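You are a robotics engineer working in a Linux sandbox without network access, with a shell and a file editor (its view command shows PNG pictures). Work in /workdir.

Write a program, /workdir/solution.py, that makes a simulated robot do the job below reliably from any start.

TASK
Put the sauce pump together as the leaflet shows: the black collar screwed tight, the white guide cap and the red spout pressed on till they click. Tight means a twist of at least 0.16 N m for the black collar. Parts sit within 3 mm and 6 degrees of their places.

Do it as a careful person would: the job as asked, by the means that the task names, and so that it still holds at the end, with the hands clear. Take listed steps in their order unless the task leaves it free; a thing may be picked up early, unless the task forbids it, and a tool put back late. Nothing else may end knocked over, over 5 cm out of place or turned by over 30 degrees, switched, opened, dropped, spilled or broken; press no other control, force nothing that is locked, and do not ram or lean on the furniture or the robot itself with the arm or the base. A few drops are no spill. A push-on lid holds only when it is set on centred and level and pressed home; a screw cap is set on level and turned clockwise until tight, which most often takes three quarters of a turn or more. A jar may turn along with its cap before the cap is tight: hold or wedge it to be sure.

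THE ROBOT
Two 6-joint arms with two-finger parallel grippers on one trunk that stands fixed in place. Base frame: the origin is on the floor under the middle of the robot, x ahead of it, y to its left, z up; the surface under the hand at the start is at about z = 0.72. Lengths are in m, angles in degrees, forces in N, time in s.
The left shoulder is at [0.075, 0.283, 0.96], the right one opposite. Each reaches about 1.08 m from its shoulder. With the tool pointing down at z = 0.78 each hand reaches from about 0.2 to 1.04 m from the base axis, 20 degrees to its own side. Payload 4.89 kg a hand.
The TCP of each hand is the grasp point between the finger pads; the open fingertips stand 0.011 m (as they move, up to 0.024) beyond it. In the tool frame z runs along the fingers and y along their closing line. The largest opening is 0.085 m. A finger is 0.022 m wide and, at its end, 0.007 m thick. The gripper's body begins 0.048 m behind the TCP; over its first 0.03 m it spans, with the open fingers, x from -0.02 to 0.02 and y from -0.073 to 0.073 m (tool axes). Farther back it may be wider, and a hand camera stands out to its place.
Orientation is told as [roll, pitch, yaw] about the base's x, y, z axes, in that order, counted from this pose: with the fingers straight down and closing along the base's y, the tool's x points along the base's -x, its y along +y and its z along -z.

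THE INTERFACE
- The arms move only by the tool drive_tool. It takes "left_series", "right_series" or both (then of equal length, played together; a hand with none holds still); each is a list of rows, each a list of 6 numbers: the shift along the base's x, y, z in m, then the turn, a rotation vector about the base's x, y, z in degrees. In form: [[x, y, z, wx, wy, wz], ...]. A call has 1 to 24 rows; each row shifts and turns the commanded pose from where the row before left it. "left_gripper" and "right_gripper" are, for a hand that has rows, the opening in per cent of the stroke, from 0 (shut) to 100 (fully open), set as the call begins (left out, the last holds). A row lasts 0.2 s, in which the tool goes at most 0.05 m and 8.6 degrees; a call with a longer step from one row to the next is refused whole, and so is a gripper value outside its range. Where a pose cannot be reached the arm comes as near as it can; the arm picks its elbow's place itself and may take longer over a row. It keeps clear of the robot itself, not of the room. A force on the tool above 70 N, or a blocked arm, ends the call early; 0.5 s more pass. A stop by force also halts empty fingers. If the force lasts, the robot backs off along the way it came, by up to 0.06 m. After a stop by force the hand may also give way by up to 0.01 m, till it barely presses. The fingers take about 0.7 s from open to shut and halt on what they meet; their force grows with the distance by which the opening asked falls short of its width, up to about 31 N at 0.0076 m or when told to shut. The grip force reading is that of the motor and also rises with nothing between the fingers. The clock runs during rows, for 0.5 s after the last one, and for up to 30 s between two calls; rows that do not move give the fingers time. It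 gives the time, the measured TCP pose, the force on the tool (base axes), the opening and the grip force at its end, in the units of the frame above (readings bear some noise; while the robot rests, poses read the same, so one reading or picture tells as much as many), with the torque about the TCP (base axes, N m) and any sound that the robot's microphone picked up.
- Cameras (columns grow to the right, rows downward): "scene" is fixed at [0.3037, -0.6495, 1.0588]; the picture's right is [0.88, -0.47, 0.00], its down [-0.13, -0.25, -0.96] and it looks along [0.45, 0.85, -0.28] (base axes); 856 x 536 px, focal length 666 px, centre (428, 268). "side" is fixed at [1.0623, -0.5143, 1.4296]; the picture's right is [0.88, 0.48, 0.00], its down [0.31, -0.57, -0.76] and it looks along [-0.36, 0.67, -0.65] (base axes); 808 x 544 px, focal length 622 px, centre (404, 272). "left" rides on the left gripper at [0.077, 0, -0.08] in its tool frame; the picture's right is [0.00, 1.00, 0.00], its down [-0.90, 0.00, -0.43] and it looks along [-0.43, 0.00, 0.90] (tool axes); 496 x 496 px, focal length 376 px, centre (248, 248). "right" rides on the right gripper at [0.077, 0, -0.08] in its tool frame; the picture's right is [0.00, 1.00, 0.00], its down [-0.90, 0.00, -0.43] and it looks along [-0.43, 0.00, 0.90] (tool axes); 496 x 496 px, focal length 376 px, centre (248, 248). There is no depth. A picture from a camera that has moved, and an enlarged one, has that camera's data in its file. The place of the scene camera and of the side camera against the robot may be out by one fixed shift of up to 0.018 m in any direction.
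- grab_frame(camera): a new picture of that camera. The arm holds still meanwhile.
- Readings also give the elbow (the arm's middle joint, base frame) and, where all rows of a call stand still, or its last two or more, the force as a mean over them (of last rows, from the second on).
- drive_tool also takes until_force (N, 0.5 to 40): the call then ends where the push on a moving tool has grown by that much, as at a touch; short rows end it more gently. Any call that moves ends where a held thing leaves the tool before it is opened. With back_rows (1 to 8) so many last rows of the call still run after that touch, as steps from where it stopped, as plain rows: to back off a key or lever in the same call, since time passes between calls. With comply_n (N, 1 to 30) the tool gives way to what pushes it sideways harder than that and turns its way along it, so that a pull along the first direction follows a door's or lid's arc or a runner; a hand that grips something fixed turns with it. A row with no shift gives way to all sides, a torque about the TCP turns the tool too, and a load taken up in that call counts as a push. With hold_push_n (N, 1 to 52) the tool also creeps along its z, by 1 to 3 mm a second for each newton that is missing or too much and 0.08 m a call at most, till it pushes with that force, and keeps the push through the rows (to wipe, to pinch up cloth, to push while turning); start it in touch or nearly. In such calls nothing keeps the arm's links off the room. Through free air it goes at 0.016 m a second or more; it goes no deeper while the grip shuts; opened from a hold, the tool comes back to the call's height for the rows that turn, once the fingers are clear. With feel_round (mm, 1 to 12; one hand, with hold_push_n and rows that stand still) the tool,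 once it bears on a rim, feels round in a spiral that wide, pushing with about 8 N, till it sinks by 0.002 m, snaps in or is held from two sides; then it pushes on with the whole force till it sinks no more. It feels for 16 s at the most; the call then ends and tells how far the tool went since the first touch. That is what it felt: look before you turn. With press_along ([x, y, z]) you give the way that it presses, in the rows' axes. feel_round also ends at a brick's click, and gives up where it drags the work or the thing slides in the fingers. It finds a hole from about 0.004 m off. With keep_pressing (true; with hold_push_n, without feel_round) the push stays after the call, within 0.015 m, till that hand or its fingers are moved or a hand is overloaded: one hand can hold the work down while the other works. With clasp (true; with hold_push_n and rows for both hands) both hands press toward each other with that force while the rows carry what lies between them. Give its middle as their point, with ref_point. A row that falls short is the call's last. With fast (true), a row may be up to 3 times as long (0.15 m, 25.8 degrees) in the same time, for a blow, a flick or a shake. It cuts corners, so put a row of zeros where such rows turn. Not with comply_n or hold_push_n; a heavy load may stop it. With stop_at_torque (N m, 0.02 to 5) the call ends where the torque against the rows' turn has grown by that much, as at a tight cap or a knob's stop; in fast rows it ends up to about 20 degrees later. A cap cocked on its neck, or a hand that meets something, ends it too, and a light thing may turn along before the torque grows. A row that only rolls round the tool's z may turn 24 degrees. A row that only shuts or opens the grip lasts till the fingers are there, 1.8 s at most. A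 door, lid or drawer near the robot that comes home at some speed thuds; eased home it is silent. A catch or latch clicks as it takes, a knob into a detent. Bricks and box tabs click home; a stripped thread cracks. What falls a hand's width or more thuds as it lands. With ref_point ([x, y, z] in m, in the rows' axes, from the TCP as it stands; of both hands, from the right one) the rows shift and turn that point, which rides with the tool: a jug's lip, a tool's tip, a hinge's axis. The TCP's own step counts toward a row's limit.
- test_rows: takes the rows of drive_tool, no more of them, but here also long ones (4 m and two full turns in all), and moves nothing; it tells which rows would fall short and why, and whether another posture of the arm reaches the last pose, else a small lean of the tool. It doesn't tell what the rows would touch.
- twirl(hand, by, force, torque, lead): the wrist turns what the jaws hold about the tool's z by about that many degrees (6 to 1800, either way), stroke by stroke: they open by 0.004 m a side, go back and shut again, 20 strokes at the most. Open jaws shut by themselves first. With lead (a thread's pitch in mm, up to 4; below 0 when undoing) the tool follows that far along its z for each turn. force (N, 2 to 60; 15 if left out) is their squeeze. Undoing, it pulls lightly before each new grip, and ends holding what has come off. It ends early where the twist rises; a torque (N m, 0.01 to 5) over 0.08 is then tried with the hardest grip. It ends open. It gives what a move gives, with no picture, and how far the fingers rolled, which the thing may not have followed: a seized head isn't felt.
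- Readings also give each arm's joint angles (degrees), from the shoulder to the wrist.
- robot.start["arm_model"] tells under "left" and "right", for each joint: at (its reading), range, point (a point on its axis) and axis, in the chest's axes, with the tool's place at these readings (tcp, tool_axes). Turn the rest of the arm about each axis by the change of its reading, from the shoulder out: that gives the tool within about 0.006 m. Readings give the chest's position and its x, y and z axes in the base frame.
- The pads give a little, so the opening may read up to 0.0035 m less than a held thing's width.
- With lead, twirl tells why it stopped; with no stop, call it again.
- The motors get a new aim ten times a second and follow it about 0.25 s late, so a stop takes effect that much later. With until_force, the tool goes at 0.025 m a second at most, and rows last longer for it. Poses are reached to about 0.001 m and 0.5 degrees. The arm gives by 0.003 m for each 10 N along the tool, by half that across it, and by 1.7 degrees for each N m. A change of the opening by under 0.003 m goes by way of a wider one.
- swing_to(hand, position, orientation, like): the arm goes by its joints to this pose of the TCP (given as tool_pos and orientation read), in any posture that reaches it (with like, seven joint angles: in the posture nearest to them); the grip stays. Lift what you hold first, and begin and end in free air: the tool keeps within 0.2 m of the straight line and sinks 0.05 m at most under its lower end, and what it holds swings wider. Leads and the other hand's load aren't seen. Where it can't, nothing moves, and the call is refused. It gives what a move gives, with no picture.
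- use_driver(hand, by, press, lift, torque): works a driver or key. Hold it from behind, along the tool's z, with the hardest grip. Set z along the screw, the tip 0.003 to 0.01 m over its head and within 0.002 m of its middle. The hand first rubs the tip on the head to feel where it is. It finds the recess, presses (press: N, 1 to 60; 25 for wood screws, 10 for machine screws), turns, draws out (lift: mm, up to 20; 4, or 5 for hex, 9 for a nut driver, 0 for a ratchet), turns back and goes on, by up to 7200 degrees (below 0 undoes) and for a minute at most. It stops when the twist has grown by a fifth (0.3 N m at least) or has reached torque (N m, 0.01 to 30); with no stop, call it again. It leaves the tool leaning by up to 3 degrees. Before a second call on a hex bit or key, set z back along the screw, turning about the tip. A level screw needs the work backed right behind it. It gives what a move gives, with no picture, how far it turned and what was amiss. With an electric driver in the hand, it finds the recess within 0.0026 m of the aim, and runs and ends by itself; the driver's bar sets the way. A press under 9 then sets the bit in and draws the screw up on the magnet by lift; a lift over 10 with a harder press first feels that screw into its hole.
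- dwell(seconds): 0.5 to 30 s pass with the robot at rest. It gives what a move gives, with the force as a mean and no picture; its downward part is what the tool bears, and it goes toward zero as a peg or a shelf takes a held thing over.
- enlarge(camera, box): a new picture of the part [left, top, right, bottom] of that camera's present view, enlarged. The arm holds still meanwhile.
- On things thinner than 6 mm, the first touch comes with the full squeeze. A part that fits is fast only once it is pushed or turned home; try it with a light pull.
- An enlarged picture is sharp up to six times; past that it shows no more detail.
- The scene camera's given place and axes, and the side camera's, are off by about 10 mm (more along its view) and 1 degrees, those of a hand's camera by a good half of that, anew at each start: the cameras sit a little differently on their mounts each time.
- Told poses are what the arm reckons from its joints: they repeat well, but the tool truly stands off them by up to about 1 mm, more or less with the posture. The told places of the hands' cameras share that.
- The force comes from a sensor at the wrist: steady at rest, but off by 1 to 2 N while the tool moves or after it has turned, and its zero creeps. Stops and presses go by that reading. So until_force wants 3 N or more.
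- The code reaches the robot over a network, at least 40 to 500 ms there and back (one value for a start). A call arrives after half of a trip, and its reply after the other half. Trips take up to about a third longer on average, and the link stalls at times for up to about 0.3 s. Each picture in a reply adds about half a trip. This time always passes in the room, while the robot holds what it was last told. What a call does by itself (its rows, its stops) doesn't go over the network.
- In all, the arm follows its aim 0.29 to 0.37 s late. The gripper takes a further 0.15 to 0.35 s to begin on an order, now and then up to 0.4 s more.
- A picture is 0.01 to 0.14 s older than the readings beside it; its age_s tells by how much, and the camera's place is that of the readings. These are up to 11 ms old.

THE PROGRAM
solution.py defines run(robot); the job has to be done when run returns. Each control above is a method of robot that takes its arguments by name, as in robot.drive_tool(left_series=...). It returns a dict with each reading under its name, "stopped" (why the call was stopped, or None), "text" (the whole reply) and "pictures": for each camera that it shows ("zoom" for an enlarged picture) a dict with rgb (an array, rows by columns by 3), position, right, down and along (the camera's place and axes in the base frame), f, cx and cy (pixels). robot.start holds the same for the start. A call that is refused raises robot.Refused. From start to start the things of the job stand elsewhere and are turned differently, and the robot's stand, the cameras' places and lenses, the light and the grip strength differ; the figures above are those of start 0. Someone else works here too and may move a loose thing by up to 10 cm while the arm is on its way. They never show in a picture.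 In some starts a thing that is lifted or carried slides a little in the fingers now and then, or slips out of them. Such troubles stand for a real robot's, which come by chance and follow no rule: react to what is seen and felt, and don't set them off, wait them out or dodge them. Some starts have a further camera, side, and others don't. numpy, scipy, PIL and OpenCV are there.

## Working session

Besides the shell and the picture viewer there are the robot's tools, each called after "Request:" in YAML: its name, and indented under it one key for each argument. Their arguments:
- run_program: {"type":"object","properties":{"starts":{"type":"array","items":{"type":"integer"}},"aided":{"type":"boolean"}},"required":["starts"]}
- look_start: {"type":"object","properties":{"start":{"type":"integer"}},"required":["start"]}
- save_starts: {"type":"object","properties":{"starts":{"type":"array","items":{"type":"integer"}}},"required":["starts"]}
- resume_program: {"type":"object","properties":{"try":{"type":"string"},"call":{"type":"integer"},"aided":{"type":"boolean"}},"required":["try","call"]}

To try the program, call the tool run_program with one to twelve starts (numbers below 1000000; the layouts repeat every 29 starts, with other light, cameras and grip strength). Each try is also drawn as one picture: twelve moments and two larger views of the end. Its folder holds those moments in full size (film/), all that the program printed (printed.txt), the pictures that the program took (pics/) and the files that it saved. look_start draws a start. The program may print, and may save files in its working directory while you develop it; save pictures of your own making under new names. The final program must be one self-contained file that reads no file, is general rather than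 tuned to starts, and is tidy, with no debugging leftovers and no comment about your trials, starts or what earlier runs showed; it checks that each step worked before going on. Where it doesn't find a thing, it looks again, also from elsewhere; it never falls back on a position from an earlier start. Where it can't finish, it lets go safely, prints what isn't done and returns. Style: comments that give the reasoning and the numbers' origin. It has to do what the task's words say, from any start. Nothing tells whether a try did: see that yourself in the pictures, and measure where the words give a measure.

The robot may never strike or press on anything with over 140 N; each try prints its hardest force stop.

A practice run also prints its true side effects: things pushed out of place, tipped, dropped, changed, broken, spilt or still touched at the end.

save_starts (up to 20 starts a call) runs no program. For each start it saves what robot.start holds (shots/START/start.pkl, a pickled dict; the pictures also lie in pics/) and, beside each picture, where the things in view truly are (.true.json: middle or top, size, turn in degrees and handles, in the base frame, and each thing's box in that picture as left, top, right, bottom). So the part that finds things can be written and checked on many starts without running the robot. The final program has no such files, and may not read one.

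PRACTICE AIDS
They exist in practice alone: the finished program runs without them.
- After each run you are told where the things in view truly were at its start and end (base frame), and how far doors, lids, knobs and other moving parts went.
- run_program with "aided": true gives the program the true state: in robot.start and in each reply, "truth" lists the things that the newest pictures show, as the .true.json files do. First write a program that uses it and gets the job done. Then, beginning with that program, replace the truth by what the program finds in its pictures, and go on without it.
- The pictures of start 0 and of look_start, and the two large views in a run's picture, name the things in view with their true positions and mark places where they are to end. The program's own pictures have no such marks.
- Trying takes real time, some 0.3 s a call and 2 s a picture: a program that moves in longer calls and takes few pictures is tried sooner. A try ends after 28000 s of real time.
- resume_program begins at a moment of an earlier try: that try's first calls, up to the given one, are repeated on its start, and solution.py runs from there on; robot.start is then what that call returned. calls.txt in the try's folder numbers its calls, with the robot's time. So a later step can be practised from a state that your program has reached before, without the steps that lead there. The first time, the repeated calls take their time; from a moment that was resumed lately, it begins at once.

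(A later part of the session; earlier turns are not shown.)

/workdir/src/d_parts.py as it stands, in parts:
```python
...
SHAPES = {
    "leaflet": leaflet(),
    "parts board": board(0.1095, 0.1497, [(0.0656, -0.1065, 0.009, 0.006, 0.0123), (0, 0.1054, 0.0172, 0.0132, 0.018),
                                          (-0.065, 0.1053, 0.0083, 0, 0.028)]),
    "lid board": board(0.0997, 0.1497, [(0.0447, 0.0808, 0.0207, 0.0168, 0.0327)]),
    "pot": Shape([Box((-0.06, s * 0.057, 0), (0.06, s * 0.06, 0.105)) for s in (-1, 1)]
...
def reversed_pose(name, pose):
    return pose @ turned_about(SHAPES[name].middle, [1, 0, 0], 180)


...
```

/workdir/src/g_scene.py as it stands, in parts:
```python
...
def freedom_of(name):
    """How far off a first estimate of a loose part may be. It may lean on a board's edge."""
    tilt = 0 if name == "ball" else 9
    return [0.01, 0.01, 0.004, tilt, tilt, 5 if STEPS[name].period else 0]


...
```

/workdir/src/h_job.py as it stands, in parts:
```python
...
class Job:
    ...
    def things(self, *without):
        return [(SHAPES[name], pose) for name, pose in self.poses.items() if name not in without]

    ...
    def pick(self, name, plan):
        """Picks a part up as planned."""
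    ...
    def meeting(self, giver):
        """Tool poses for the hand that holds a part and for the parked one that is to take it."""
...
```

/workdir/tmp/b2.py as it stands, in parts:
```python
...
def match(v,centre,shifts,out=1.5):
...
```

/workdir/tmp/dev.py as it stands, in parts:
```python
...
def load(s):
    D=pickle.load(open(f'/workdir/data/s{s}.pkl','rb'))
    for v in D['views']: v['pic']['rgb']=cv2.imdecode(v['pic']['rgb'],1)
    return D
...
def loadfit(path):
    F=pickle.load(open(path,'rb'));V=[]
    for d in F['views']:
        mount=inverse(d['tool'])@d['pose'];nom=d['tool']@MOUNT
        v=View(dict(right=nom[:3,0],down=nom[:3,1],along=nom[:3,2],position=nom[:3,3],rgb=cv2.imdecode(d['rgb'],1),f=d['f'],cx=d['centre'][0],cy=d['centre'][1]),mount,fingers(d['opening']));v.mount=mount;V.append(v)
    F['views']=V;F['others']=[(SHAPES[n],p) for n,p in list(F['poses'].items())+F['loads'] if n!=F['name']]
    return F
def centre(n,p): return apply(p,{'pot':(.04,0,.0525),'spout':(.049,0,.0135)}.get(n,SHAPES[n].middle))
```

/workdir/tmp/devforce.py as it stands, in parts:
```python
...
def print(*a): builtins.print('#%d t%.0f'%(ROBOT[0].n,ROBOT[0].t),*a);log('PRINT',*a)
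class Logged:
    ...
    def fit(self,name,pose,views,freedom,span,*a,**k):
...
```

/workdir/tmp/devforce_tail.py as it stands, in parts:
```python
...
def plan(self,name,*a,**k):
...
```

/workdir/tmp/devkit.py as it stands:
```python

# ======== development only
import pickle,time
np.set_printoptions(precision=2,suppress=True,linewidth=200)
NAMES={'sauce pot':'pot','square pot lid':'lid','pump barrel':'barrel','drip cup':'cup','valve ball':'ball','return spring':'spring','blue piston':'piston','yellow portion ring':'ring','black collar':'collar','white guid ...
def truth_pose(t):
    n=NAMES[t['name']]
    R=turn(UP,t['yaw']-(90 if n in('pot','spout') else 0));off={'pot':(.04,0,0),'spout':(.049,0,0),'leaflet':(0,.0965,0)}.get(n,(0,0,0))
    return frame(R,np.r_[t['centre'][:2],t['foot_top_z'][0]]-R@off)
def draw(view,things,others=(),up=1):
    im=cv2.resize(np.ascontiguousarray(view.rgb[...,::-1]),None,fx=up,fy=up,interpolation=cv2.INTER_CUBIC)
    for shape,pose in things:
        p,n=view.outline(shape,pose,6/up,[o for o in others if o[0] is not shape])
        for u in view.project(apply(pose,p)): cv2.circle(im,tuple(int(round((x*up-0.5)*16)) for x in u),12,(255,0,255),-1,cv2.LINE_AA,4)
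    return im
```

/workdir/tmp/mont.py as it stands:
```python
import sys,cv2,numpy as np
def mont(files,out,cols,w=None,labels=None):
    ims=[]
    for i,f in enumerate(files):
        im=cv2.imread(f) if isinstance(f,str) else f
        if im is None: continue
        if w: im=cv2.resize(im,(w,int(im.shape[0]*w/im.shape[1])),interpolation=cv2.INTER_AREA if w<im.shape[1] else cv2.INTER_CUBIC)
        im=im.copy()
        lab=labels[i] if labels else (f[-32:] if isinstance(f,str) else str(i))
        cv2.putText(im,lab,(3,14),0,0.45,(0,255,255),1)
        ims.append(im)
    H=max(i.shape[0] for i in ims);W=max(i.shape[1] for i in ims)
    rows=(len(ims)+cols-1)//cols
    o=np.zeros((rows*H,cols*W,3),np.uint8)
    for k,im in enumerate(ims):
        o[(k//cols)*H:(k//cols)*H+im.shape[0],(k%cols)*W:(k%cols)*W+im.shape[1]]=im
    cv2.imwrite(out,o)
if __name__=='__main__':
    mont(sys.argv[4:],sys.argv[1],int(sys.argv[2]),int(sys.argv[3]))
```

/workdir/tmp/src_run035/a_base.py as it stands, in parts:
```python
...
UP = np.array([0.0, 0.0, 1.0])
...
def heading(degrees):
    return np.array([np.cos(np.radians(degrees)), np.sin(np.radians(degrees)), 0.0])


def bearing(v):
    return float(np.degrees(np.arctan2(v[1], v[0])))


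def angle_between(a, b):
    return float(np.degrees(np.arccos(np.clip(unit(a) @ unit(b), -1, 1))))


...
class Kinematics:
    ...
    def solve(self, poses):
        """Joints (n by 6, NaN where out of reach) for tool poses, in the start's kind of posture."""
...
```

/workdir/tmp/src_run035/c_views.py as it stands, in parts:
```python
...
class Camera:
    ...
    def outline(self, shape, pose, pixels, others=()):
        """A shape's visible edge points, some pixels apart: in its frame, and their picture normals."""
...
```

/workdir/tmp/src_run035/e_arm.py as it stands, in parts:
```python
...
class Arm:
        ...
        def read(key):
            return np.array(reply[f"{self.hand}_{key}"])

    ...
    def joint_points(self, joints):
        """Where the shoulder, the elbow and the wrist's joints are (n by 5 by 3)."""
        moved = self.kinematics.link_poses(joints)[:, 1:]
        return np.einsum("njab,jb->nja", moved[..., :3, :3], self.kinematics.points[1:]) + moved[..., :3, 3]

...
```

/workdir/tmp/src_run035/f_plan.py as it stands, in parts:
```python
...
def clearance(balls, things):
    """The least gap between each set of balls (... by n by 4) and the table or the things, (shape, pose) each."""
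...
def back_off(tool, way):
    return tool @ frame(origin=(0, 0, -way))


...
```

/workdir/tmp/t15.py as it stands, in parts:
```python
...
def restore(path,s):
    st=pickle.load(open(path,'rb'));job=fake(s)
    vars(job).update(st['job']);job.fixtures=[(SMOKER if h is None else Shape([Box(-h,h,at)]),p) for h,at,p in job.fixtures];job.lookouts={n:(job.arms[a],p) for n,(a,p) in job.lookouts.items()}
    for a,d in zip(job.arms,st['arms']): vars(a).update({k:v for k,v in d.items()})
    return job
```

View /workdir/runs/036_start93/film.png

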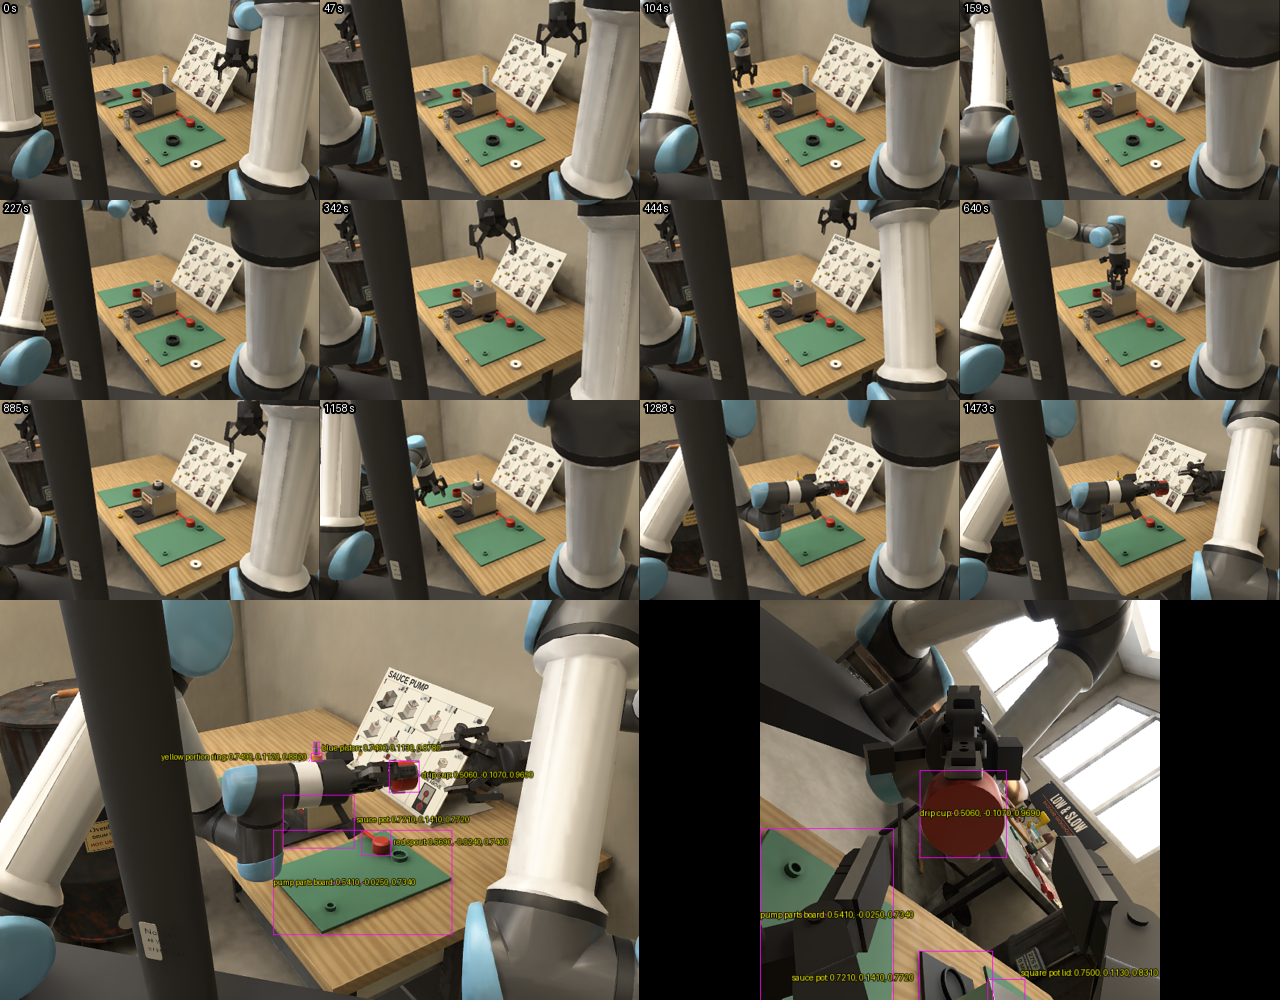

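```bash
cd /workdir && grep -n "PRINT\|DROP\|FORCE\|PUSH\|LANDED\|PLAN\|SET_DOWN" runs/036_start93/log.txt | cut -c1-250 | head -50; grep -n -B30 -A12 -m1 "was blocked" runs/036_start93/log.txt | cut -c1-330
```

```text
2:#4 t0 DROPS {np.str_('piston'): 'lower', np.str_('barrel'): 'lower', np.str_('collar'): 'carry', np.str_('spring'): 'carry'}
57:#62 t167 SET_DOWN
77:#81 t200 DROPPED barrel lower 10 72 from [0.75 0.11 0.85]
78:#81 t200 PRINT barrel: the barrel was let fall
93:#103 t247 LANDED barrel ([0.749, 0.113, 0.807], 'tilt', 0, 'seen at', 103, 'rel pot', [0.0, -0.0, 0.087]) found False
116:#121 t307 DROPPED collar go 5 12 from [0.68 0.05 0.91]
117:#121 t307 PRINT collar: the collar was let fall
132:#143 t354 LANDED collar ([0.673, 0.049, 0.729], 'tilt', 0, 'seen at', 143, 'rel pot', [0.008, 0.099, 0.009]) found ([0.674, 0.049, 0.729], 2)
144:#151 t391 FORCE collar push
145:#151 t391 PUSH collar [] from [0.67 0.05 0.73]
146:#151 t391 PRINT collar: no hand can get at the collar
161:#173 t444 LANDED collar ([0.673, 0.049, 0.729], 'tilt', 0, 'seen at', 173, 'rel pot', [0.008, 0.099, 0.009]) found ([0.674, 0.049, 0.729], 1)
186:#194 t509 SET_DOWN
236:#238 t707 PRINT ball: the left hand cannot put the ball down
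245:#246 t720 SET_DOWN
298:#303 t843 DROPPED spring go 10 11 from [0.75 0.11 0.92]
299:#303 t843 PRINT spring: the spring was let fall
315:#326 t893 LANDED spring ([0.748, 0.114, 0.794], 'tilt', 0, 'seen at', 326, 'rel pot', [0.001, -0.0, 0.074]) found ([1.227, 0.673, 0.734], 92)
339:#348 t944 DROPPED piston lower 5 57 from [0.75 0.11 0.9 ]
340:#348 t944 PRINT piston: the piston was let fall
355:#370 t991 LANDED piston ([0.749, 0.113, 0.878], 'tilt', 0, 'seen at', 370, 'rel pot', [-0.0, -0.0, 0.158]) found ([1.14, 0.694, 0.727], 98)
376:#386 t1039 PRINT cap: the cap slipped out of the fingers
462:#466 t1227 PRINT cup: the right hand stopped: stopped in row 17 (right hand): the arm was blocked (forearm on something outside); the commanded pose is now the measured one
470:#473 t1244 PRINT cup: the right hand stopped: stopped in row 17 (right hand): the arm was blocked (forearm on something outside); the commanded pose is now the measured one
478:#480 t1260 PRINT cup: the right hand stopped: stopped in row 17 (right hand): the arm was blocked; the commanded pose is now the measured one
486:#487 t1278 PRINT cup: the right hand stopped: stopped in row 17 (right hand): the arm was blocked (forearm on something outside); the commanded pose is now the measured one
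494:#494 t1294 PRINT cup: the right hand stopped: stopped in row 17 (right hand): the arm was blocked (forearm on something outside); the commanded pose is now the measured one
502:#501 t1311 PRINT cup: the right hand stopped: stopped in row 17 (right hand): the arm was blocked (forearm on something outside); the commanded pose is now the measured one
510:#508 t1327 PRINT cup: the right hand stopped: stopped in row 17 (right hand): the arm was blocked (forearm on something outside); the commanded pose is now the measured one
518:#515 t1344 PRINT cup: the right hand stopped: stopped in row 17 (right hand): the arm was blocked; the commanded pose is now the measured one
523:#519 t1356 PRINT leaving: the right hand stopped: stopped in row 17 (right hand): the arm was blocked; the commanded pose is now the measured one
531:#526 t1374 PRINT leaving: the right hand stopped: stopped in row 17 (right hand): the arm was blocked (forearm on something outside); the commanded pose is now the measured one
539:#533 t1390 PRINT leaving: the right hand stopped: stopped in row 17 (right hand): the arm was blocked (forearm on something outside); the commanded pose is now the measured one
547:#540 t1407 PRINT leaving: the right hand stopped: stopped in row 17 (right hand): the arm was blocked; the commanded pose is now the measured one
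555:#547 t1424 PRINT leaving: the right hand stopped: stopped in row 17 (right hand): the arm was blocked (forearm on something outside); the commanded pose is now the measured one
563:#554 t1441 PRINT leaving: the right hand stopped: stopped in row 17 (right hand): the arm was blocked; the commanded pose is now the measured one
571:#561 t1457 PRINT leaving: the right hand stopped: stopped in row 17 (right hand): the arm was blocked; the commanded pose is now the measured one
579:#568 t1473 PRINT leaving: the right hand stopped: stopped in row 17 (right hand): the arm was blocked (forearm on something outside); the commanded pose is now the measured one
580:#568 t1473 PRINT Not fitted: cup (still in a hand), spout
431-#442 t1168     drive l 1 {'left_gripper': 18.8} [0.6426, 0.2674, 0.7459] F [0.5, 0.0, -0.2] T [0.01, 0.09, -0.01] o 0.0232 
432-#443 t1169     drive l 3  [0.6424, 0.2674, 0.7664] F [0.0, -0.3, -1.4] T [0.05, 0.0, -0.01] o 0.0232 
433-#444 t1172     drive l 11  [0.7492, 0.1126, 1.0014] F [2.3, -0.7, -0.5] T [0.12, 0.4, 0.06] o 0.0229 
434-#445 t1172 FIT f084 measure_load ring share 0.75 moved [ 0.3 -0.1  0.   0.   0.1 -0. ] at [749.5 112.4 975.1] ERR [ 0.5  0.4 -0.9] tilt 0 true 0 0.4s
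435-#446 t1172 FIT f085 measure_pump cap share 0.90 moved [ 0.1  0.2 -0.1  0.   0.   0. ] at [749.2 112.7 861.9] ERR [ 0.2 -0.3 -0.6] tilt 0 true 0 0.4s
436-#446 t1172 FIT f086 measure_pump piston share 0.81 moved [-0.1 -0.  -0.   0.  -0.   0. ] at [749.2 112.6 836.6] ERR [ 0.2 -0.4 -0.4] tilt 0 true 0 0.4s
437-#447 t1175     drive l 1  [0.7492, 0.1125, 1.0016] F [2.1, -0.9, -0.1] T [0.15, 0.37, 0.06] o 0.0229 
438-#448 t1181     drive l 24 {'until_force': 6} [0.7487, 0.1126, 0.9426] F [-0.2, -0.1, 0.5] T [0.02, -0.03, 0.0] o 0.0229 
439-#449 t1186     drive l 24 {'until_force': 6} [0.7486, 0.1126, 0.909] F [0.2, 0.5, 0.0] T [-0.08, 0.04, 0.01] o 0.0229 
440-#450 t1190     drive l 12 {'until_force': 6} [0.7489, 0.1124, 0.9009] F [-0.4, -0.2, -0.3] T [0.03, -0.06, 0.0] o 0.0229 {'stopped': 'the tool changed by as much as was asked'}
441-#450 t1190 LOWER ring True rest -0.2
442-#451 t1191     drive l 1 {'left_gripper': 40.0} [0.7489, 0.1124, 0.901] F [-0.4, -0.2, -0.6] T [0.04, -0.06, -0.01] o 0.034 
443-#452 t1192     drive l 4  [0.7485, 0.1125, 0.9605] F [-0.3, 0.2, -0.4] T [-0.02, -0.06, -0.03] o 0.034 
444-#453 t1192 FIT f087 check ring share 0.88 moved [ 0.1 -0.1 -0.2 -0.   0.4 -0. ] at [749.3 112.6 874.7] ERR [ 0.4  0.6 -0.3] tilt 0 true 0 0.6s
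445-#453 t1192 CHECK ring True
446-#453 t1192 DONE ring
447-#454 t1197     drive l 13 {'left_gripper': 100.0} [0.8371, 0.2686, 0.849] F [-3.0, 1.6, -0.2] T [-0.24, -0.49, -0.12] o 0.0851 
448-#456 t1202     drive l 16 {'left_gripper': 100.0} [0.8334, 0.2522, 0.8486] F [2.4, -1.2, 1.0] T [0.2, 0.46, 0.06] o 0.0851 
449-#457 t1202 FIT f088 inspect cup share 0.52 moved [ 0.1  0.3  1.   0.1 -1.4 -0. ] at [858.7 256.4 728.2] ERR [-0.6  0.4  0.2] tilt 1 true 0 0.7s
450-#457 t1202 FIT f089 inspect cup share 0.57 moved [-0.4  0.4  2.8  0.   0.2  0. ] at [858.4 256.4 760. ] ERR [-0.7  0.4  2. ] tilt 180 true 0 0.5s
451-#457 t1202 FIT f090 inspect cup share 0.57 moved [-0.  0.  0. -0. -0.  0.] at [858.4 256.4 760. ] ERR [-0.7  0.4  2. ] tilt 180 true 0 0.5s
452-#457 t1202 FIT f091 inspect cup share 0.59 moved [-0.   0.   0.9  0.  -0.  -0. ] at [858.3 256.5 758.9] ERR [-0.7  0.5  0.9] tilt 180 true 0 0.4s
453-#458 t1206     drive l 2 {'left_gripper': 78.8} [0.8583, 0.2564, 0.812] F [2.4, -1.3, 0.4] T [0.21, 0.42, 0.06] o 0.0671 
454-#459 t1206 FIT f092 pick cup share 0.86 moved [ 0.3 -0.4  0.3 -0.  -0.   0. ] at [858.6 256.1 759.3] ERR [-0.4  0.1  1.3] tilt 180 true 0 0.3s
455-#460 t1208     drive l 1  [0.8589, 0.2561, 0.7979] F [2.7, -1.1, 0.6] T [0.2, 0.45, 0.06] o 0.0671 
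456-#461 t1211     drive l 10 {'until_force': 5} [0.8585, 0.2559, 0.7525] F [0.1, -0.1, -0.2] T [0.0, 0.01, 0.01] o 0.0671 
457-#462 t1213     drive l 1 {'left_gripper': 50.6} [0.8585, 0.2559, 0.7526] F [0.1, -0.1, -0.5] T [0.01, 0.0, 0.02] o 0.0508 
458-#463 t1214     drive l 3  [0.8584, 0.2559, 0.7722] F [0.0, 0.6, -0.8] T [-0.09, -0.02, -0.02] o 0.0508 
459-#464 t1222     drive l 24  [0.4989, -0.0997, 0.9698] F [-3.4, 3.4, -1.4] T [-0.17, -0.24, 0.09] o 0.0508 
460-#465 t1222 FIT f093 measure_load cup share 0.85 moved [ 0.8 -0.3 -0.3 -0.  -0.   0.2] at [496.  -94.5 969.8] ERR [-0.8  1.  -0.2] tilt 94 true 86 0.3s
461:#466 t1227     drive r 17 {'right_gripper': 78.8} [0.5462, -0.1838, 0.9721] F [1.1, -4.2, -6.0] T [0.62, 0.53, -0.26] o 0.0671 {'stopped': 'stopped in row 17 (right hand): the arm was blocked (forearm on something outside); the commanded pose is now the measured one', 'stops so far': 1}
462-#466 t1227 PRINT cup: the right hand stopped: stopped in row 17 (right hand): the arm was blocked (forearm on something outside); the commanded pose is now the measured one
463-#467 t1228     drive l 3  [0.5007, -0.0999, 0.9995] F [-3.3, 3.7, -2.2] T [-0.29, -0.3, 0.05] o 0.0508 {'stops so far': 1}
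464-#468 t1230     drive r 1 {'right_gripper': 88.4} [0.5462, -0.1838, 0.9719] F [0.6, -4.7, -5.9] T [0.6, 0.52, -0.35] o 0.0752 {'stops so far': 1}
465-#469 t1231     drive r 2  [0.5462, -0.1834, 0.9994] F [1.3, -4.7, -6.8] T [0.71, 0.62, -0.29] o 0.0752 {'stops so far': 1}
466-#470 t1235     drive r 17  [0.4203, -0.4209, 1.1] F [-1.5, 1.8, -5.7] T [-0.26, -0.16, 0.0] o 0.0752 {'stops so far': 1}
467-#471 t1238     drive l 1  [0.5006, -0.0997, 0.9695] F [-2.9, 3.5, -1.9] T [-0.23, -0.28, 0.03] o 0.0508 {'stops so far': 1}
468-#472 t1238 FIT f094 measure_load cup share 0.84 moved [-0.2  0.   0.1  0.   0.   0. ] at [497.4 -94.4 969.7] ERR [-0.3  1.1 -0.4] tilt 94 true 86 0.3s
469-#473 t1244     drive r 17 {'right_gripper': 78.8} [0.5373, -0.1765, 0.974] F [2.1, -5.1, -5.8] T [0.6, 0.51, -0.22] o 0.0671 {'stopped': 'stopped in row 17 (right hand): the arm was blocked (forearm on something outside); the commanded pose is now the measured one', 'stops so far': 2}
470-#473 t1244 PRINT cup: the right hand stopped: stopped in row 17 (right hand): the arm was blocked (forearm on something outside); the commanded pose is now the measured one
471-#474 t1246     drive l 3  [0.5012, -0.0997, 0.9992] F [-3.7, 3.5, -1.9] T [-0.24, -0.28, 0.1] o 0.0508 {'stops so far': 2}
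472-#475 t1247     drive r 1 {'right_gripper': 88.4} [0.5374, -0.1765, 0.974] F [1.3, -5.7, -6.3] T [0.63, 0.56, -0.37] o 0.0752 {'stops so far': 2}
473-#476 t1248     drive r 2  [0.5372, -0.1765, 0.9994] F [0.7, -4.7, -6.4] T [0.67, 0.58, -0.36] o 0.0752 {'stops so far': 2}
```

```bash
cd /workdir && export OMP_NUM_THREADS=1 OPENBLAS_NUM_THREADS=1; python3 tmp/mont.py tmp/m.jpg 1 992 runs/036_start93/f088_cup.jpg runs/036_start93/f089_cup.jpg; sed -n 222,250p runs/036_start93/log.txt | cut -c1-260; cat tmp/t15.py; cat tmp/dev.py | head -80
```

```text
#226 t683 CHECK collar True
#226 t683 DONE collar
#227 t690     drive l 19 {'left_gripper': 100.0} [0.3764, 0.0327, 0.8155] F [4.3, -2.1, 0.7] T [0.34, 0.66, 0.21] o 0.0851 
#229 t693     drive l 8 {'left_gripper': 100.0} [0.3752, 0.0447, 0.819] F [2.1, -1.0, 0.4] T [0.18, 0.35, 0.05] o 0.0851 
#230 t693 FIT f044 inspect ball share 0.71 moved [ 0.  -1.8  0.   0.   0.   0. ] at [372.7  58.5 720. ] ERR [-0.3 -0.5  0. ] tilt 0 true 0 0.2s
#230 t693 FIT f045 inspect ball share 0.71 moved [0.1 0.  0.5 0.  0.  0. ] at [372.8  58.5 720. ] ERR [-0.2 -0.5  0. ] tilt 0 true 0 0.2s
#231 t696     drive l 1 {'left_gripper': 37.6} [0.373, 0.0588, 0.8077] F [2.3, -1.2, 0.7] T [0.21, 0.38, 0.06] o 0.0324 
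#232 t696 FIT f046 pick ball share 0.70 moved [-0.2  0.   0.   0.   0.   0. ] at [372.6  58.5 720. ] ERR [-0.4 -0.5  0. ] tilt 0 true 0 0.1s
#233 t697     drive l 1  [0.3719, 0.0584, 0.7919] F [2.1, -1.2, 0.8] T [0.21, 0.37, 0.06] o 0.0324 
#234 t699     drive l 9 {'until_force': 5} [0.3722, 0.0582, 0.7474] F [-0.5, 0.1, 0.0] T [0.0, -0.07, -0.01] o 0.0324 
#235 t701     drive l 1 {'left_gripper': 9.4} [0.3721, 0.0582, 0.7473] F [-0.1, -0.2, -0.1] T [0.03, 0.0, -0.01] o 0.016 
#236 t703     drive l 3  [0.3724, 0.0581, 0.7672] F [0.1, -0.4, -0.9] T [0.07, 0.02, 0.0] o 0.0157 
#237 t707     drive l 14  [0.7498, 0.1128, 0.9516] F [1.3, -0.3, 0.0] T [0.05, 0.23, 0.04] o 0.0157 
#238 t707 FIT f047 measure_load ball share 0.74 moved [-0.3 -0.8  3.5  0.  -0.   0. ] at [749.6 112.1 927.8] ERR [-0.4 -0.9 -1.2] tilt 0 true 1 0.3s
#238 t707 PRINT ball: the left hand cannot put the ball down
#239 t709     drive l 4  [0.7496, 0.1126, 1.0008] F [1.0, -0.7, -0.6] T [0.12, 0.18, 0.01] o 0.0157 
#240 t712     drive l 10  [0.5598, 0.0507, 0.7837] F [-0.4, 0.2, -0.1] T [-0.02, -0.06, 0.01] o 0.0157 
#241 t712 FIT f048 measure_load ball share 0.42 moved [ 0.1 -0.2 -1.3  0.   0.   0. ] at [559.9  49.8 758.6] ERR [-0.  -1.2 -1.4] tilt 0 true 1 0.2s
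#242 t712 FIT f049 measure_load ball share 0.72 moved [ 0.1 -0.5 -1.3  0.   0.  -0. ] at [559.9  49.5 758.5] ERR [-0.  -1.5 -2.5] tilt 0 true 1 0.2s
#243 t714     drive l 5 {'until_force': 5} [0.5603, 0.0511, 0.7615] F [0.0, -0.1, -0.5] T [0.01, 0.0, 0.01] o 0.0157 
#244 t717     drive l 13 {'until_force': 3.5} [0.5596, 0.0506, 0.7522] F [0.3, 0.6, 0.4] T [-0.07, 0.01, 0.0] o 0.0157 {'stopped': 'the tool changed by as much as was asked'}
#245 t719     drive l 1 {'left_gripper': 30.6} [0.5596, 0.0506, 0.7523] F [0.6, 0.1, -0.2] T [-0.01, 0.08, 0.0] o 0.0259 
#246 t720     drive l 4  [0.5593, 0.0511, 0.8118] F [0.1, 0.0, -0.6] T [0.0, 0.01, -0.02] o 0.0259 
#246 t720 SET_DOWN
#247 t724     drive l 18 {'left_gripper': 100.0} [0.4805, 0.355, 1.1202] F [-4.8, 2.4, -1.7] T [-0.38, -0.77, -0.11] o 0.0848 
#249 t727     drive l 9 {'left_gripper': 100.0} [0.621, 0.1548, 1.1] F [-3.5, 1.6, -0.5] T [-0.26, -0.58, -0.09] o 0.0848 
#251 t730     drive l 10 {'left_gripper': 100.0} [0.7607, 0.4148, 1.0996] F [-3.7, 1.6, -1.0] T [-0.26, -0.6, -0.08] o 0.0848 
#253 t735     drive l 19 {'left_gripper': 100.0} [0.9017, 0.4543, 1.0801] F [0.9, -1.3, 1.9] T [0.15, 0.33, 0.07] o 0.0848 
#255 t741     drive l 24 {'left_gripper': 100.0} [0.9038, 0.2871, 1.0818] F [-5.0, 3.0, -0.5] T [-0.39, -0.73, -0.34] o 0.0848 
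import sys
sys.argv=sys.argv[:1]
exec(open('tmp/tp.py').read())
def restore(path,s):
    st=pickle.load(open(path,'rb'));job=fake(s)
    vars(job).update(st['job']);job.fixtures=[(SMOKER if h is None else Shape([Box(-h,h,at)]),p) for h,at,p in job.fixtures];job.lookouts={n:(job.arms[a],p) for n,(a,p) in job.lookouts.items()}
    for a,d in zip(job.arms,st['arms']): vars(a).update({k:v for k,v in d.items()})
    return job
import glob,pickle,sys,time
for f in sorted(glob.glob('/workdir/src/*.py')): exec(compile(open(f).read(),f,'exec'))
sys.path.insert(0,'/workdir/tmp')
from mont import mont
np.set_printoptions(precision=2,suppress=True,linewidth=170)
def load(s):
    D=pickle.load(open(f'/workdir/data/s{s}.pkl','rb'))
    for v in D['views']: v['pic']['rgb']=cv2.imdecode(v['pic']['rgb'],1)
    return D
def draw(view,things,up=1,pix=4,others=()):
    im=cv2.resize(np.ascontiguousarray(view.rgb[...,::-1]),None,fx=up,fy=up,interpolation=cv2.INTER_CUBIC)
    for shape,pose in things:
        p,n=view.outline(shape,pose,pix,[o for o in others if o[0] is not shape])
        for u in view.project(apply(pose,p)):
            cv2.circle(im,tuple(int(round((x*up-0.5)*16)) for x in u),12,(255,0,255),-1,cv2.LINE_AA,4)
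    return im
def fit_dims(make,P,free,inst,sig=0.001,reach=0.001,rounds=3,verbose=True):
    """inst: list of dict(views,pose,freedom,expected,others)"""
    P=dict(P);P0=dict(P)
    for it in range(rounds):
        sh=make(P);shs=[make({**P,k:P[k]+1e-7}) for k in free]
        H=np.eye(len(free))/sig**2;g=np.array([P0[k]-P[k] for k in free])/sig**2;shares=[]
        for I in inst:
            I['pose'],I['share']=fit_pose(sh,I['pose'],I['views'],I['freedom'],reach,I.get('others',()),I['expected']);pose=I['pose'];shares.append(I['share'])
            J=[];r=[];w=[]
            for v in I['views']:
                pitch=4/v.scale(apply(pose,sh.middle));eye=apply(inverse(pose),v.eye)
                p,t=sh.edges(eye,pitch);pp=[s.edges(eye,pitch)[0] for s in shs]
                if any(len(x)!=len(p) for x in pp) or not len(p): continue
                uv=v.project(apply(pose,p));n=unit(v.project(apply(pose,p+1e-4*t))-uv)[:,::-1]*[1,-1]
                ok=v.sees(apply(pose,p),I.get('others',()));px=max(1.8,reach*(0.8 if it<rounds-1 else .4)*v.scale(apply(pose,sh.middle)))
                o,c=v.find_edges(uv,n,px)
                J.append(np.c_[np.array([np.sum((v.project(apply(pose,x))-uv)*n,1)/1e-7 for x in pp]).T,np.array([np.sum((v.project(apply(nudged(pose,s),p))-uv)*n,1)/1e-6 for s in np.eye(6)*1e-6]).T]);r.append(o);w.append(c*ok/(1+(o/px*1.5)**2)**2/9)
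            if not J: continue
            J,r,w=np.vstack(J),np.concatenate(r),np.concatenate(w);k=len(free)
            A=J.T@(J*w[:,None]);b=J.T@(r*w);st=1/np.maximum(np.r_[I['freedom'][:3],np.radians(I['freedom'][3:])],1e-7)**2
            gap=inverse(pose)@I['expected'];A[k:,k:]+=np.diag(st);b[k:]+=st*np.r_[gap[:3,3],Rotation.from_matrix(gap[:3,:3]).as_rotvec()]
            S=A[:k,k:]@np.linalg.inv(A[k:,k:]);H+=A[:k,:k]-S@A[k:,:k];g+=b[:k]-S@b[k:]
        d=np.linalg.solve(H,g)
        for k,x in zip(free,d): P[k]+=x
        if verbose and it in(0,rounds-2,rounds-1): print(it,{k:round(P[k]*1000,2) for k in free},'share %.2f min %.2f'%(np.median(shares),min(shares)))
    return P
import os
if os.path.exists('/workdir/data/mounts.pkl'): MOUNTS=pickle.load(open('/workdir/data/mounts.pkl','rb'))
FING=[(Shape([Box((-.013,s*.042,-.06),(.013,s*.07,.0115)) for s in(-1,1)]),np.eye(4))]
def views(D,s,kind):
    return [View(v['pic'],MOUNTS[s,v['hand']],fingers(.085)) for v in D['views'] if v['kind']==kind]
_draw0=draw
exec(open('/workdir/tmp/devkit.py').read());draw=_draw0
import json
def runview(path,mount,opening=None):
    j=json.load(open(path[:-4]+'.json'));j['rgb']=cv2.imread(path)[...,::-1].copy()
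    return View(j,mount,fingers(opening) if opening else [])
def loadfit(path):
    F=pickle.load(open(path,'rb'));V=[]
    for d in F['views']:
        mount=inverse(d['tool'])@d['pose'];nom=d['tool']@MOUNT
        v=View(dict(right=nom[:3,0],down=nom[:3,1],along=nom[:3,2],position=nom[:3,3],rgb=cv2.imdecode(d['rgb'],1),f=d['f'],cx=d['centre'][0],cy=d['centre'][1]),mount,fingers(d['opening']));v.mount=mount;V.append(v)
    F['views']=V;F['others']=[(SHAPES[n],p) for n,p in list(F['poses'].items())+F['loads'] if n!=F['name']]
    return F
def centre(n,p): return apply(p,{'pot':(.04,0,.0525),'spout':(.049,0,.0135)}.get(n,SHAPES[n].middle))
```

View /workdir/tmp/m.jpg

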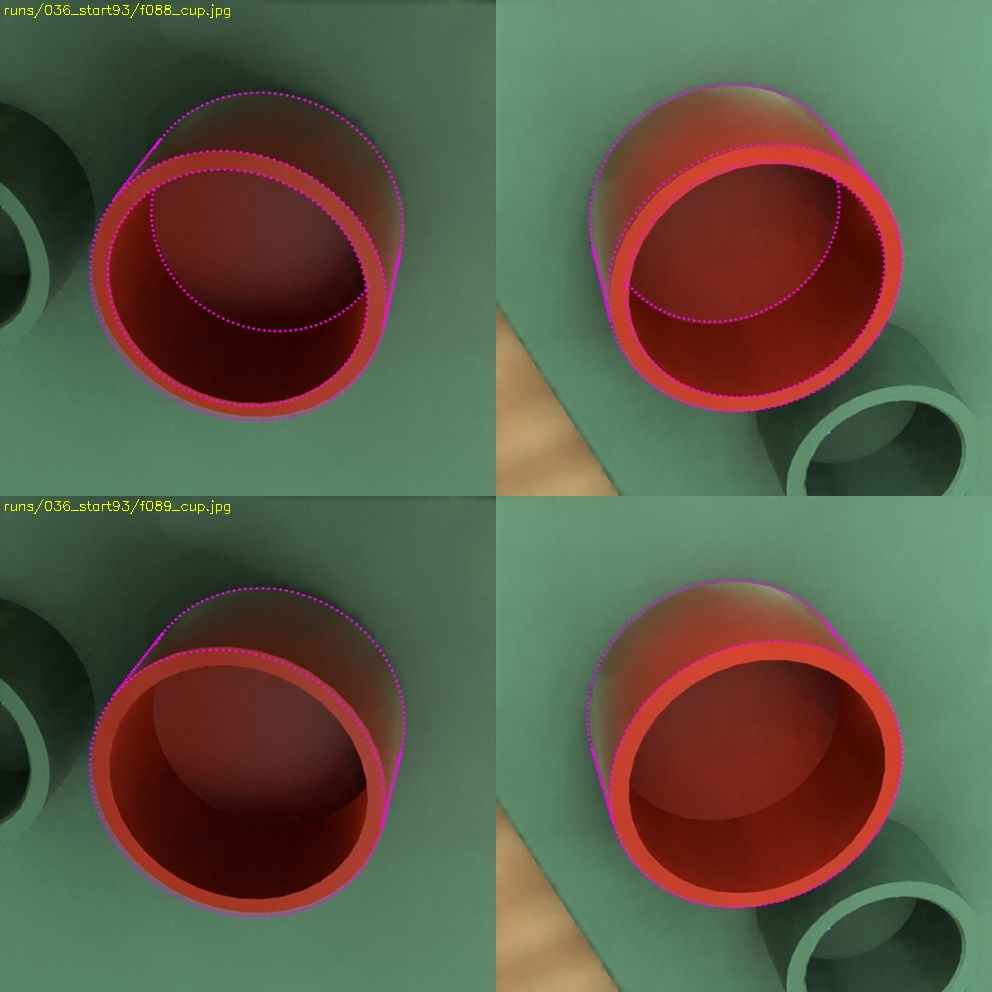

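```bash
cd /workdir && export OMP_NUM_THREADS=1 OPENBLAS_NUM_THREADS=1; cat > tmp/t70.py <<'EOF'
exec(open('tmp/dev.py').read())
import re
rows=[]
for log in sorted(glob.glob('runs/03[2-6]_*/log.txt')+glob.glob('runs/024_*/log.txt')):
    last=None
    for l in open(log):
        m=re.match(r'#(\d+) t\d+ FIT (f\d+) inspect (collar|cap|cup|spout) ',l)
        if m and m[1]!=last:
            last=m[1];p=log[:-7]+m[2]+'.pkl'
            try: F=loadfit(p)
            except Exception as e: continue
            tr=F['truth'];n=F['name']
            if not tr or not F['views'] or np.linalg.norm(centre(n,F['found'])-tr['centre'])>.012: continue
            job=Job.__new__(Job);job.poses=F['poses'];job.arms=[]
            out=[]
            for st in(F['pose'],reversed_pose(n,F['pose'])):
                f,s=job.fit(n,st,F['views'],freedom_of(n),.01)
                N=sum(len(v.outline(SHAPES[n],f,4,job.things(n))[0]) for v in F['views'])
                out.append((angle_between(f[:3,2],UP),s,N))
            if 45<tr['tilt']<135: continue
            out.sort(key=lambda o:abs(o[0]-tr['tilt']))
            rows.append((p,n,tr['tilt'],out));print(p,n,tr['tilt'],np.round(out,2).tolist(),flush=True)
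pickle.dump(rows,open('tmp/t70.pkl','wb'))
EOF
timeout 570 python3 tmp/t70.py > tmp/t70.txt 2>&1; wc -l tmp/t70.txt; tail -3 tmp/t70.txt
```

```text
260 tmp/t70.txt
runs/036_start97/f093.pkl cup 0 [[0.26, 0.81, 1383.0], [179.66, 0.87, 805.0]]
runs/036_start97/f100.pkl spout 0 [[2.94, 0.63, 792.0], [170.12, 0.62, 639.0]]
runs/036_start97/f109.pkl spout 151 [[178.62, 0.49, 598.0], [1.12, 0.4, 679.0]]
```

```bash
cd /workdir && export OMP_NUM_THREADS=1 OPENBLAS_NUM_THREADS=1; ls runs/036_start93/state* ; grep -n "^46[4-7] " runs/036_start93/calls.txt | cut -c1-300; cat > tmp/t71.py <<'EOF'
exec(open('tmp/t15.py').read())
job=restore('runs/036_start93/state_cup466.pkl' if 0 else sorted(glob.glob('runs/036_start93/state_cup*.pkl'))[0],6)
for s,p in job.fixtures: print([ (getattr(x,'half',None),x.at[:3,3]) for x in s.solids][:1],p[:3,3],bearing(p[:3,0]))
print(job.poses['leaflet'][:3,3],bearing(job.poses['leaflet'][:3,0]))
for n in('start',): print(job.robot.start['pictures']['scene']['position'], job.robot.start['pictures'].get('side',{}).get('position'))
EOF
python3 tmp/t71.py; ls runs/036_start93/ | grep -v "^f[0-9]" | head -30; ls runs/036_start93/film
```

```text
runs/036_start93/state_ball226.pkl
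runs/036_start93/state_ball266.pkl
runs/036_start93/state_barrel103.pkl
runs/036_start93/state_barrel46.pkl
runs/036_start93/state_cap375.pkl
runs/036_start93/state_cap408.pkl
runs/036_start93/state_collar108.pkl
runs/036_start93/state_collar143.pkl
runs/036_start93/state_collar173.pkl
runs/036_start93/state_cup453.pkl
runs/036_start93/state_lid25.pkl
runs/036_start93/state_piston331.pkl
runs/036_start93/state_piston370.pkl
runs/036_start93/state_ring433.pkl
runs/036_start93/state_spring290.pkl
runs/036_start93/state_spring326.pkl
464:464 1222.0 s drive_tool
465:465 1222.1 s enlarge
466:466 1227.0 s drive_tool
467:467 1228.3 s drive_tool
[(array([0.23, 0.3 , 0.53]), array([-0.06,  0.  ,  0.53]))] [0. 0. 0.] 0.0
[(array([0.5, 2. , 1.5]), array([1.4, 0. , 1.5]))] [0. 0. 0.] -45.00000000000001
[(None, array([-0.14,  1.35,  0.  ]))] [ 0.24 -0.04  0.  ] -45.00000000000001
[ 0.93 -0.01  0.72] -139.10848236329215
[-0.16  0.06  1.08] [-0.07  0.05  1.84]
calls.txt
film
film.png
log.txt
pics
printed.txt
solution.py
state_ball226.pkl
state_ball266.pkl
state_barrel103.pkl
state_barrel46.pkl
state_cap375.pkl
state_cap408.pkl
state_collar108.pkl
state_collar143.pkl
state_collar173.pkl
state_cup453.pkl
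state_lid25.pkl
state_piston331.pkl
state_piston370.pkl
state_ring433.pkl
state_spring290.pkl
state_spring326.pkl
00_0s.png
01_47s.png
02_104s.png
03_159s.png
04_227s.png
05_342s.png
06_444s.png
07_640s.png
08_885s.png
09_1158s.png
10_1288s.png
11_1473s.png
```

```bash
cd /workdir && export OMP_NUM_THREADS=1 OPENBLAS_NUM_THREADS=1; cat > tmp/t72.py <<'EOF'
import pickle,numpy as np
R=pickle.load(open('tmp/t70.pkl','rb'))
for n in('collar','cap','cup','spout'):
    rows=[r for r in R if r[1]==n]
    print(n,len(rows),'upside down',sum(r[2]>135 for r in rows))
    for c in(.45,.35,.3,.25,.2,0):
        d=np.array([((r[3][0][1]-c)*r[3][0][2]-(r[3][1][1]-c)*r[3][1][2])/max(r[3][0][2],r[3][1][2]) for r in rows]);ud=np.array([r[2]>135 for r in rows])
        print('  ',c,'upright',np.sort(d[~ud])[:6].round(2),'median %.2f'%np.median(d[~ud]),'down',np.sort(d[ud]).round(2))
EOF
python3 tmp/t72.py
cat > tmp/t71.py <<'EOF'
exec(open('tmp/t15.py').read())
job=restore('runs/036_start93/state_cup453.pkl',6)
job.fit=lambda name,pose,views,*a:(pose.copy(),1)
job.poses['cup']=reversed_pose('cup',job.poses['cup'])
job.pick('cup',job.plan('cup'))
arm=job.arms[0];give,take=job.meeting(arm);r=job.arms[1]
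print(give[:3,3],take[:3,3],take[:3,2])
P=r.joint_points(r.kinematics.solve(back_off(take,.08)))[0];print(P, P@heading(-45))
print([clearance(np.c_[P,np.zeros(5)][:,None],[f]) for f in job.fixtures])
EOF
python3 tmp/t71.py
```

```text
collar 81 upside down 0
   0.45 upright [0.05 0.06 0.06 0.07 0.07 0.09] median 0.21 down []
   0.35 upright [0.06 0.08 0.08 0.08 0.08 0.1 ] median 0.22 down []
   0.3 upright [0.07 0.08 0.08 0.09 0.09 0.1 ] median 0.23 down []
   0.25 upright [0.08 0.09 0.09 0.09 0.1  0.11] median 0.23 down []
   0.2 upright [0.09 0.09 0.1  0.1  0.11 0.11] median 0.24 down []
   0 upright [0.11 0.12 0.13 0.13 0.13 0.13] median 0.26 down []
cap 58 upside down 1
   0.45 upright [0.02 0.03 0.03 0.03 0.03 0.03] median 0.07 down [0.05]
   0.35 upright [0.03 0.04 0.04 0.04 0.04 0.04] median 0.07 down [0.04]
   0.3 upright [0.03 0.04 0.04 0.04 0.05 0.05] median 0.08 down [0.04]
   0.25 upright [0.04 0.04 0.04 0.05 0.05 0.05] median 0.08 down [0.04]
   0.2 upright [0.04 0.05 0.05 0.05 0.05 0.05] median 0.08 down [0.03]
   0 upright [0.06 0.06 0.06 0.06 0.07 0.07] median 0.10 down [0.02]
cup 58 upside down 1
   0.45 upright [-0.13 -0.01  0.01  0.01  0.03  0.04] median 0.10 down [0.16]
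   0.35 upright [-0.1   0.03  0.05  0.05  0.07  0.08] median 0.14 down [0.11]
   0.3 upright [-0.09  0.05  0.07  0.07  0.09  0.1 ] median 0.16 down [0.09]
   0.25 upright [-0.08  0.08  0.09  0.09  0.11  0.12] median 0.18 down [0.07]
   0.2 upright [-0.06  0.1   0.11  0.12  0.13  0.14] median 0.20 down [0.04]
   0 upright [-0.02  0.18  0.19  0.2   0.21  0.22] median 0.29 down [-0.05]
spout 63 upside down 7
   0.45 upright [0.05 0.09 0.13 0.15 0.17 0.18] median 0.28 down [0.   0.05 0.08 0.13 0.31 0.32 0.41]
   0.35 upright [0.06 0.11 0.15 0.17 0.19 0.2 ] median 0.30 down [-0.02  0.02  0.07  0.11  0.29  0.31  0.39]
   0.3 upright [0.07 0.12 0.16 0.18 0.2  0.21] median 0.31 down [-0.03  0.01  0.06  0.1   0.28  0.31  0.38]
   0.25 upright [0.08 0.13 0.17 0.19 0.21 0.22] median 0.32 down [-0.04  0.    0.05  0.09  0.27  0.3   0.37]
   0.2 upright [0.09 0.14 0.18 0.2  0.22 0.23] median 0.33 down [-0.05 -0.01  0.05  0.08  0.26  0.3   0.36]
   0 upright [0.13 0.18 0.22 0.24 0.26 0.28] median 0.37 down [-0.1  -0.06  0.02  0.03  0.22  0.29  0.32]Traceback (most recent call last):
  File "/workdir/tmp/t71.py", line 5, in <module>
    job.pick('cup',job.plan('cup'))
    ~~~~~~~~^^^^^^^^^^^^^^^^^^^^^^^
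  File "<string>", line 29, in pick
AttributeError: 'Job' object has no attribute 'cur'
```

```bash
cd /workdir && export OMP_NUM_THREADS=1 OPENBLAS_NUM_THREADS=1; sed -i "s/^job.fit=lambda/job.cur='cup';job.fit=lambda/" tmp/t71.py; python3 tmp/t71.py; python3 - <<'EOF'
import pickle
for r in pickle.load(open('/workdir/tmp/t70.pkl','rb')):
    (a,s,N),(b,t,M)=r[3]
    if ((s-.35)*N-(t-.35)*M)/max(N,M)<.025: print(r)
EOF
```

```text
[ 0.5  -0.1   1.07] [ 0.51 -0.12  1.07] [-0.45  0.89 -0.09]
[[ 0.09 -0.28  0.96]
 [ 0.25 -0.45  1.34]
 [ 0.61 -0.53  1.2 ]
 [ 0.64 -0.4   1.2 ]
 [ 0.61 -0.32  1.09]] [0.26 0.5  0.81 0.74 0.66]
[array([-0.02,  0.62,  0.48,  0.48,  0.37]), array([0.24, 0.4 , 0.09, 0.16, 0.25]), array([0.24, 0.62, 0.48, 0.48, 0.37])]
('runs/032_start74/f083.pkl', 'spout', 174, [(174.24613286392133, 0.568406343460083, 577), (5.882664621653901, 0.5403692126274109, 740)])
('runs/032_start77/f071.pkl', 'cup', 0, [(92.4117373103465, 0.11635122448205948, 832), (96.0855636490567, 0.17504222691059113, 625)])
('runs/032_start77/f095.pkl', 'spout', 174, [(174.14491129536594, 0.5789853930473328, 568), (5.908756268171512, 0.5031047463417053, 738)])
```

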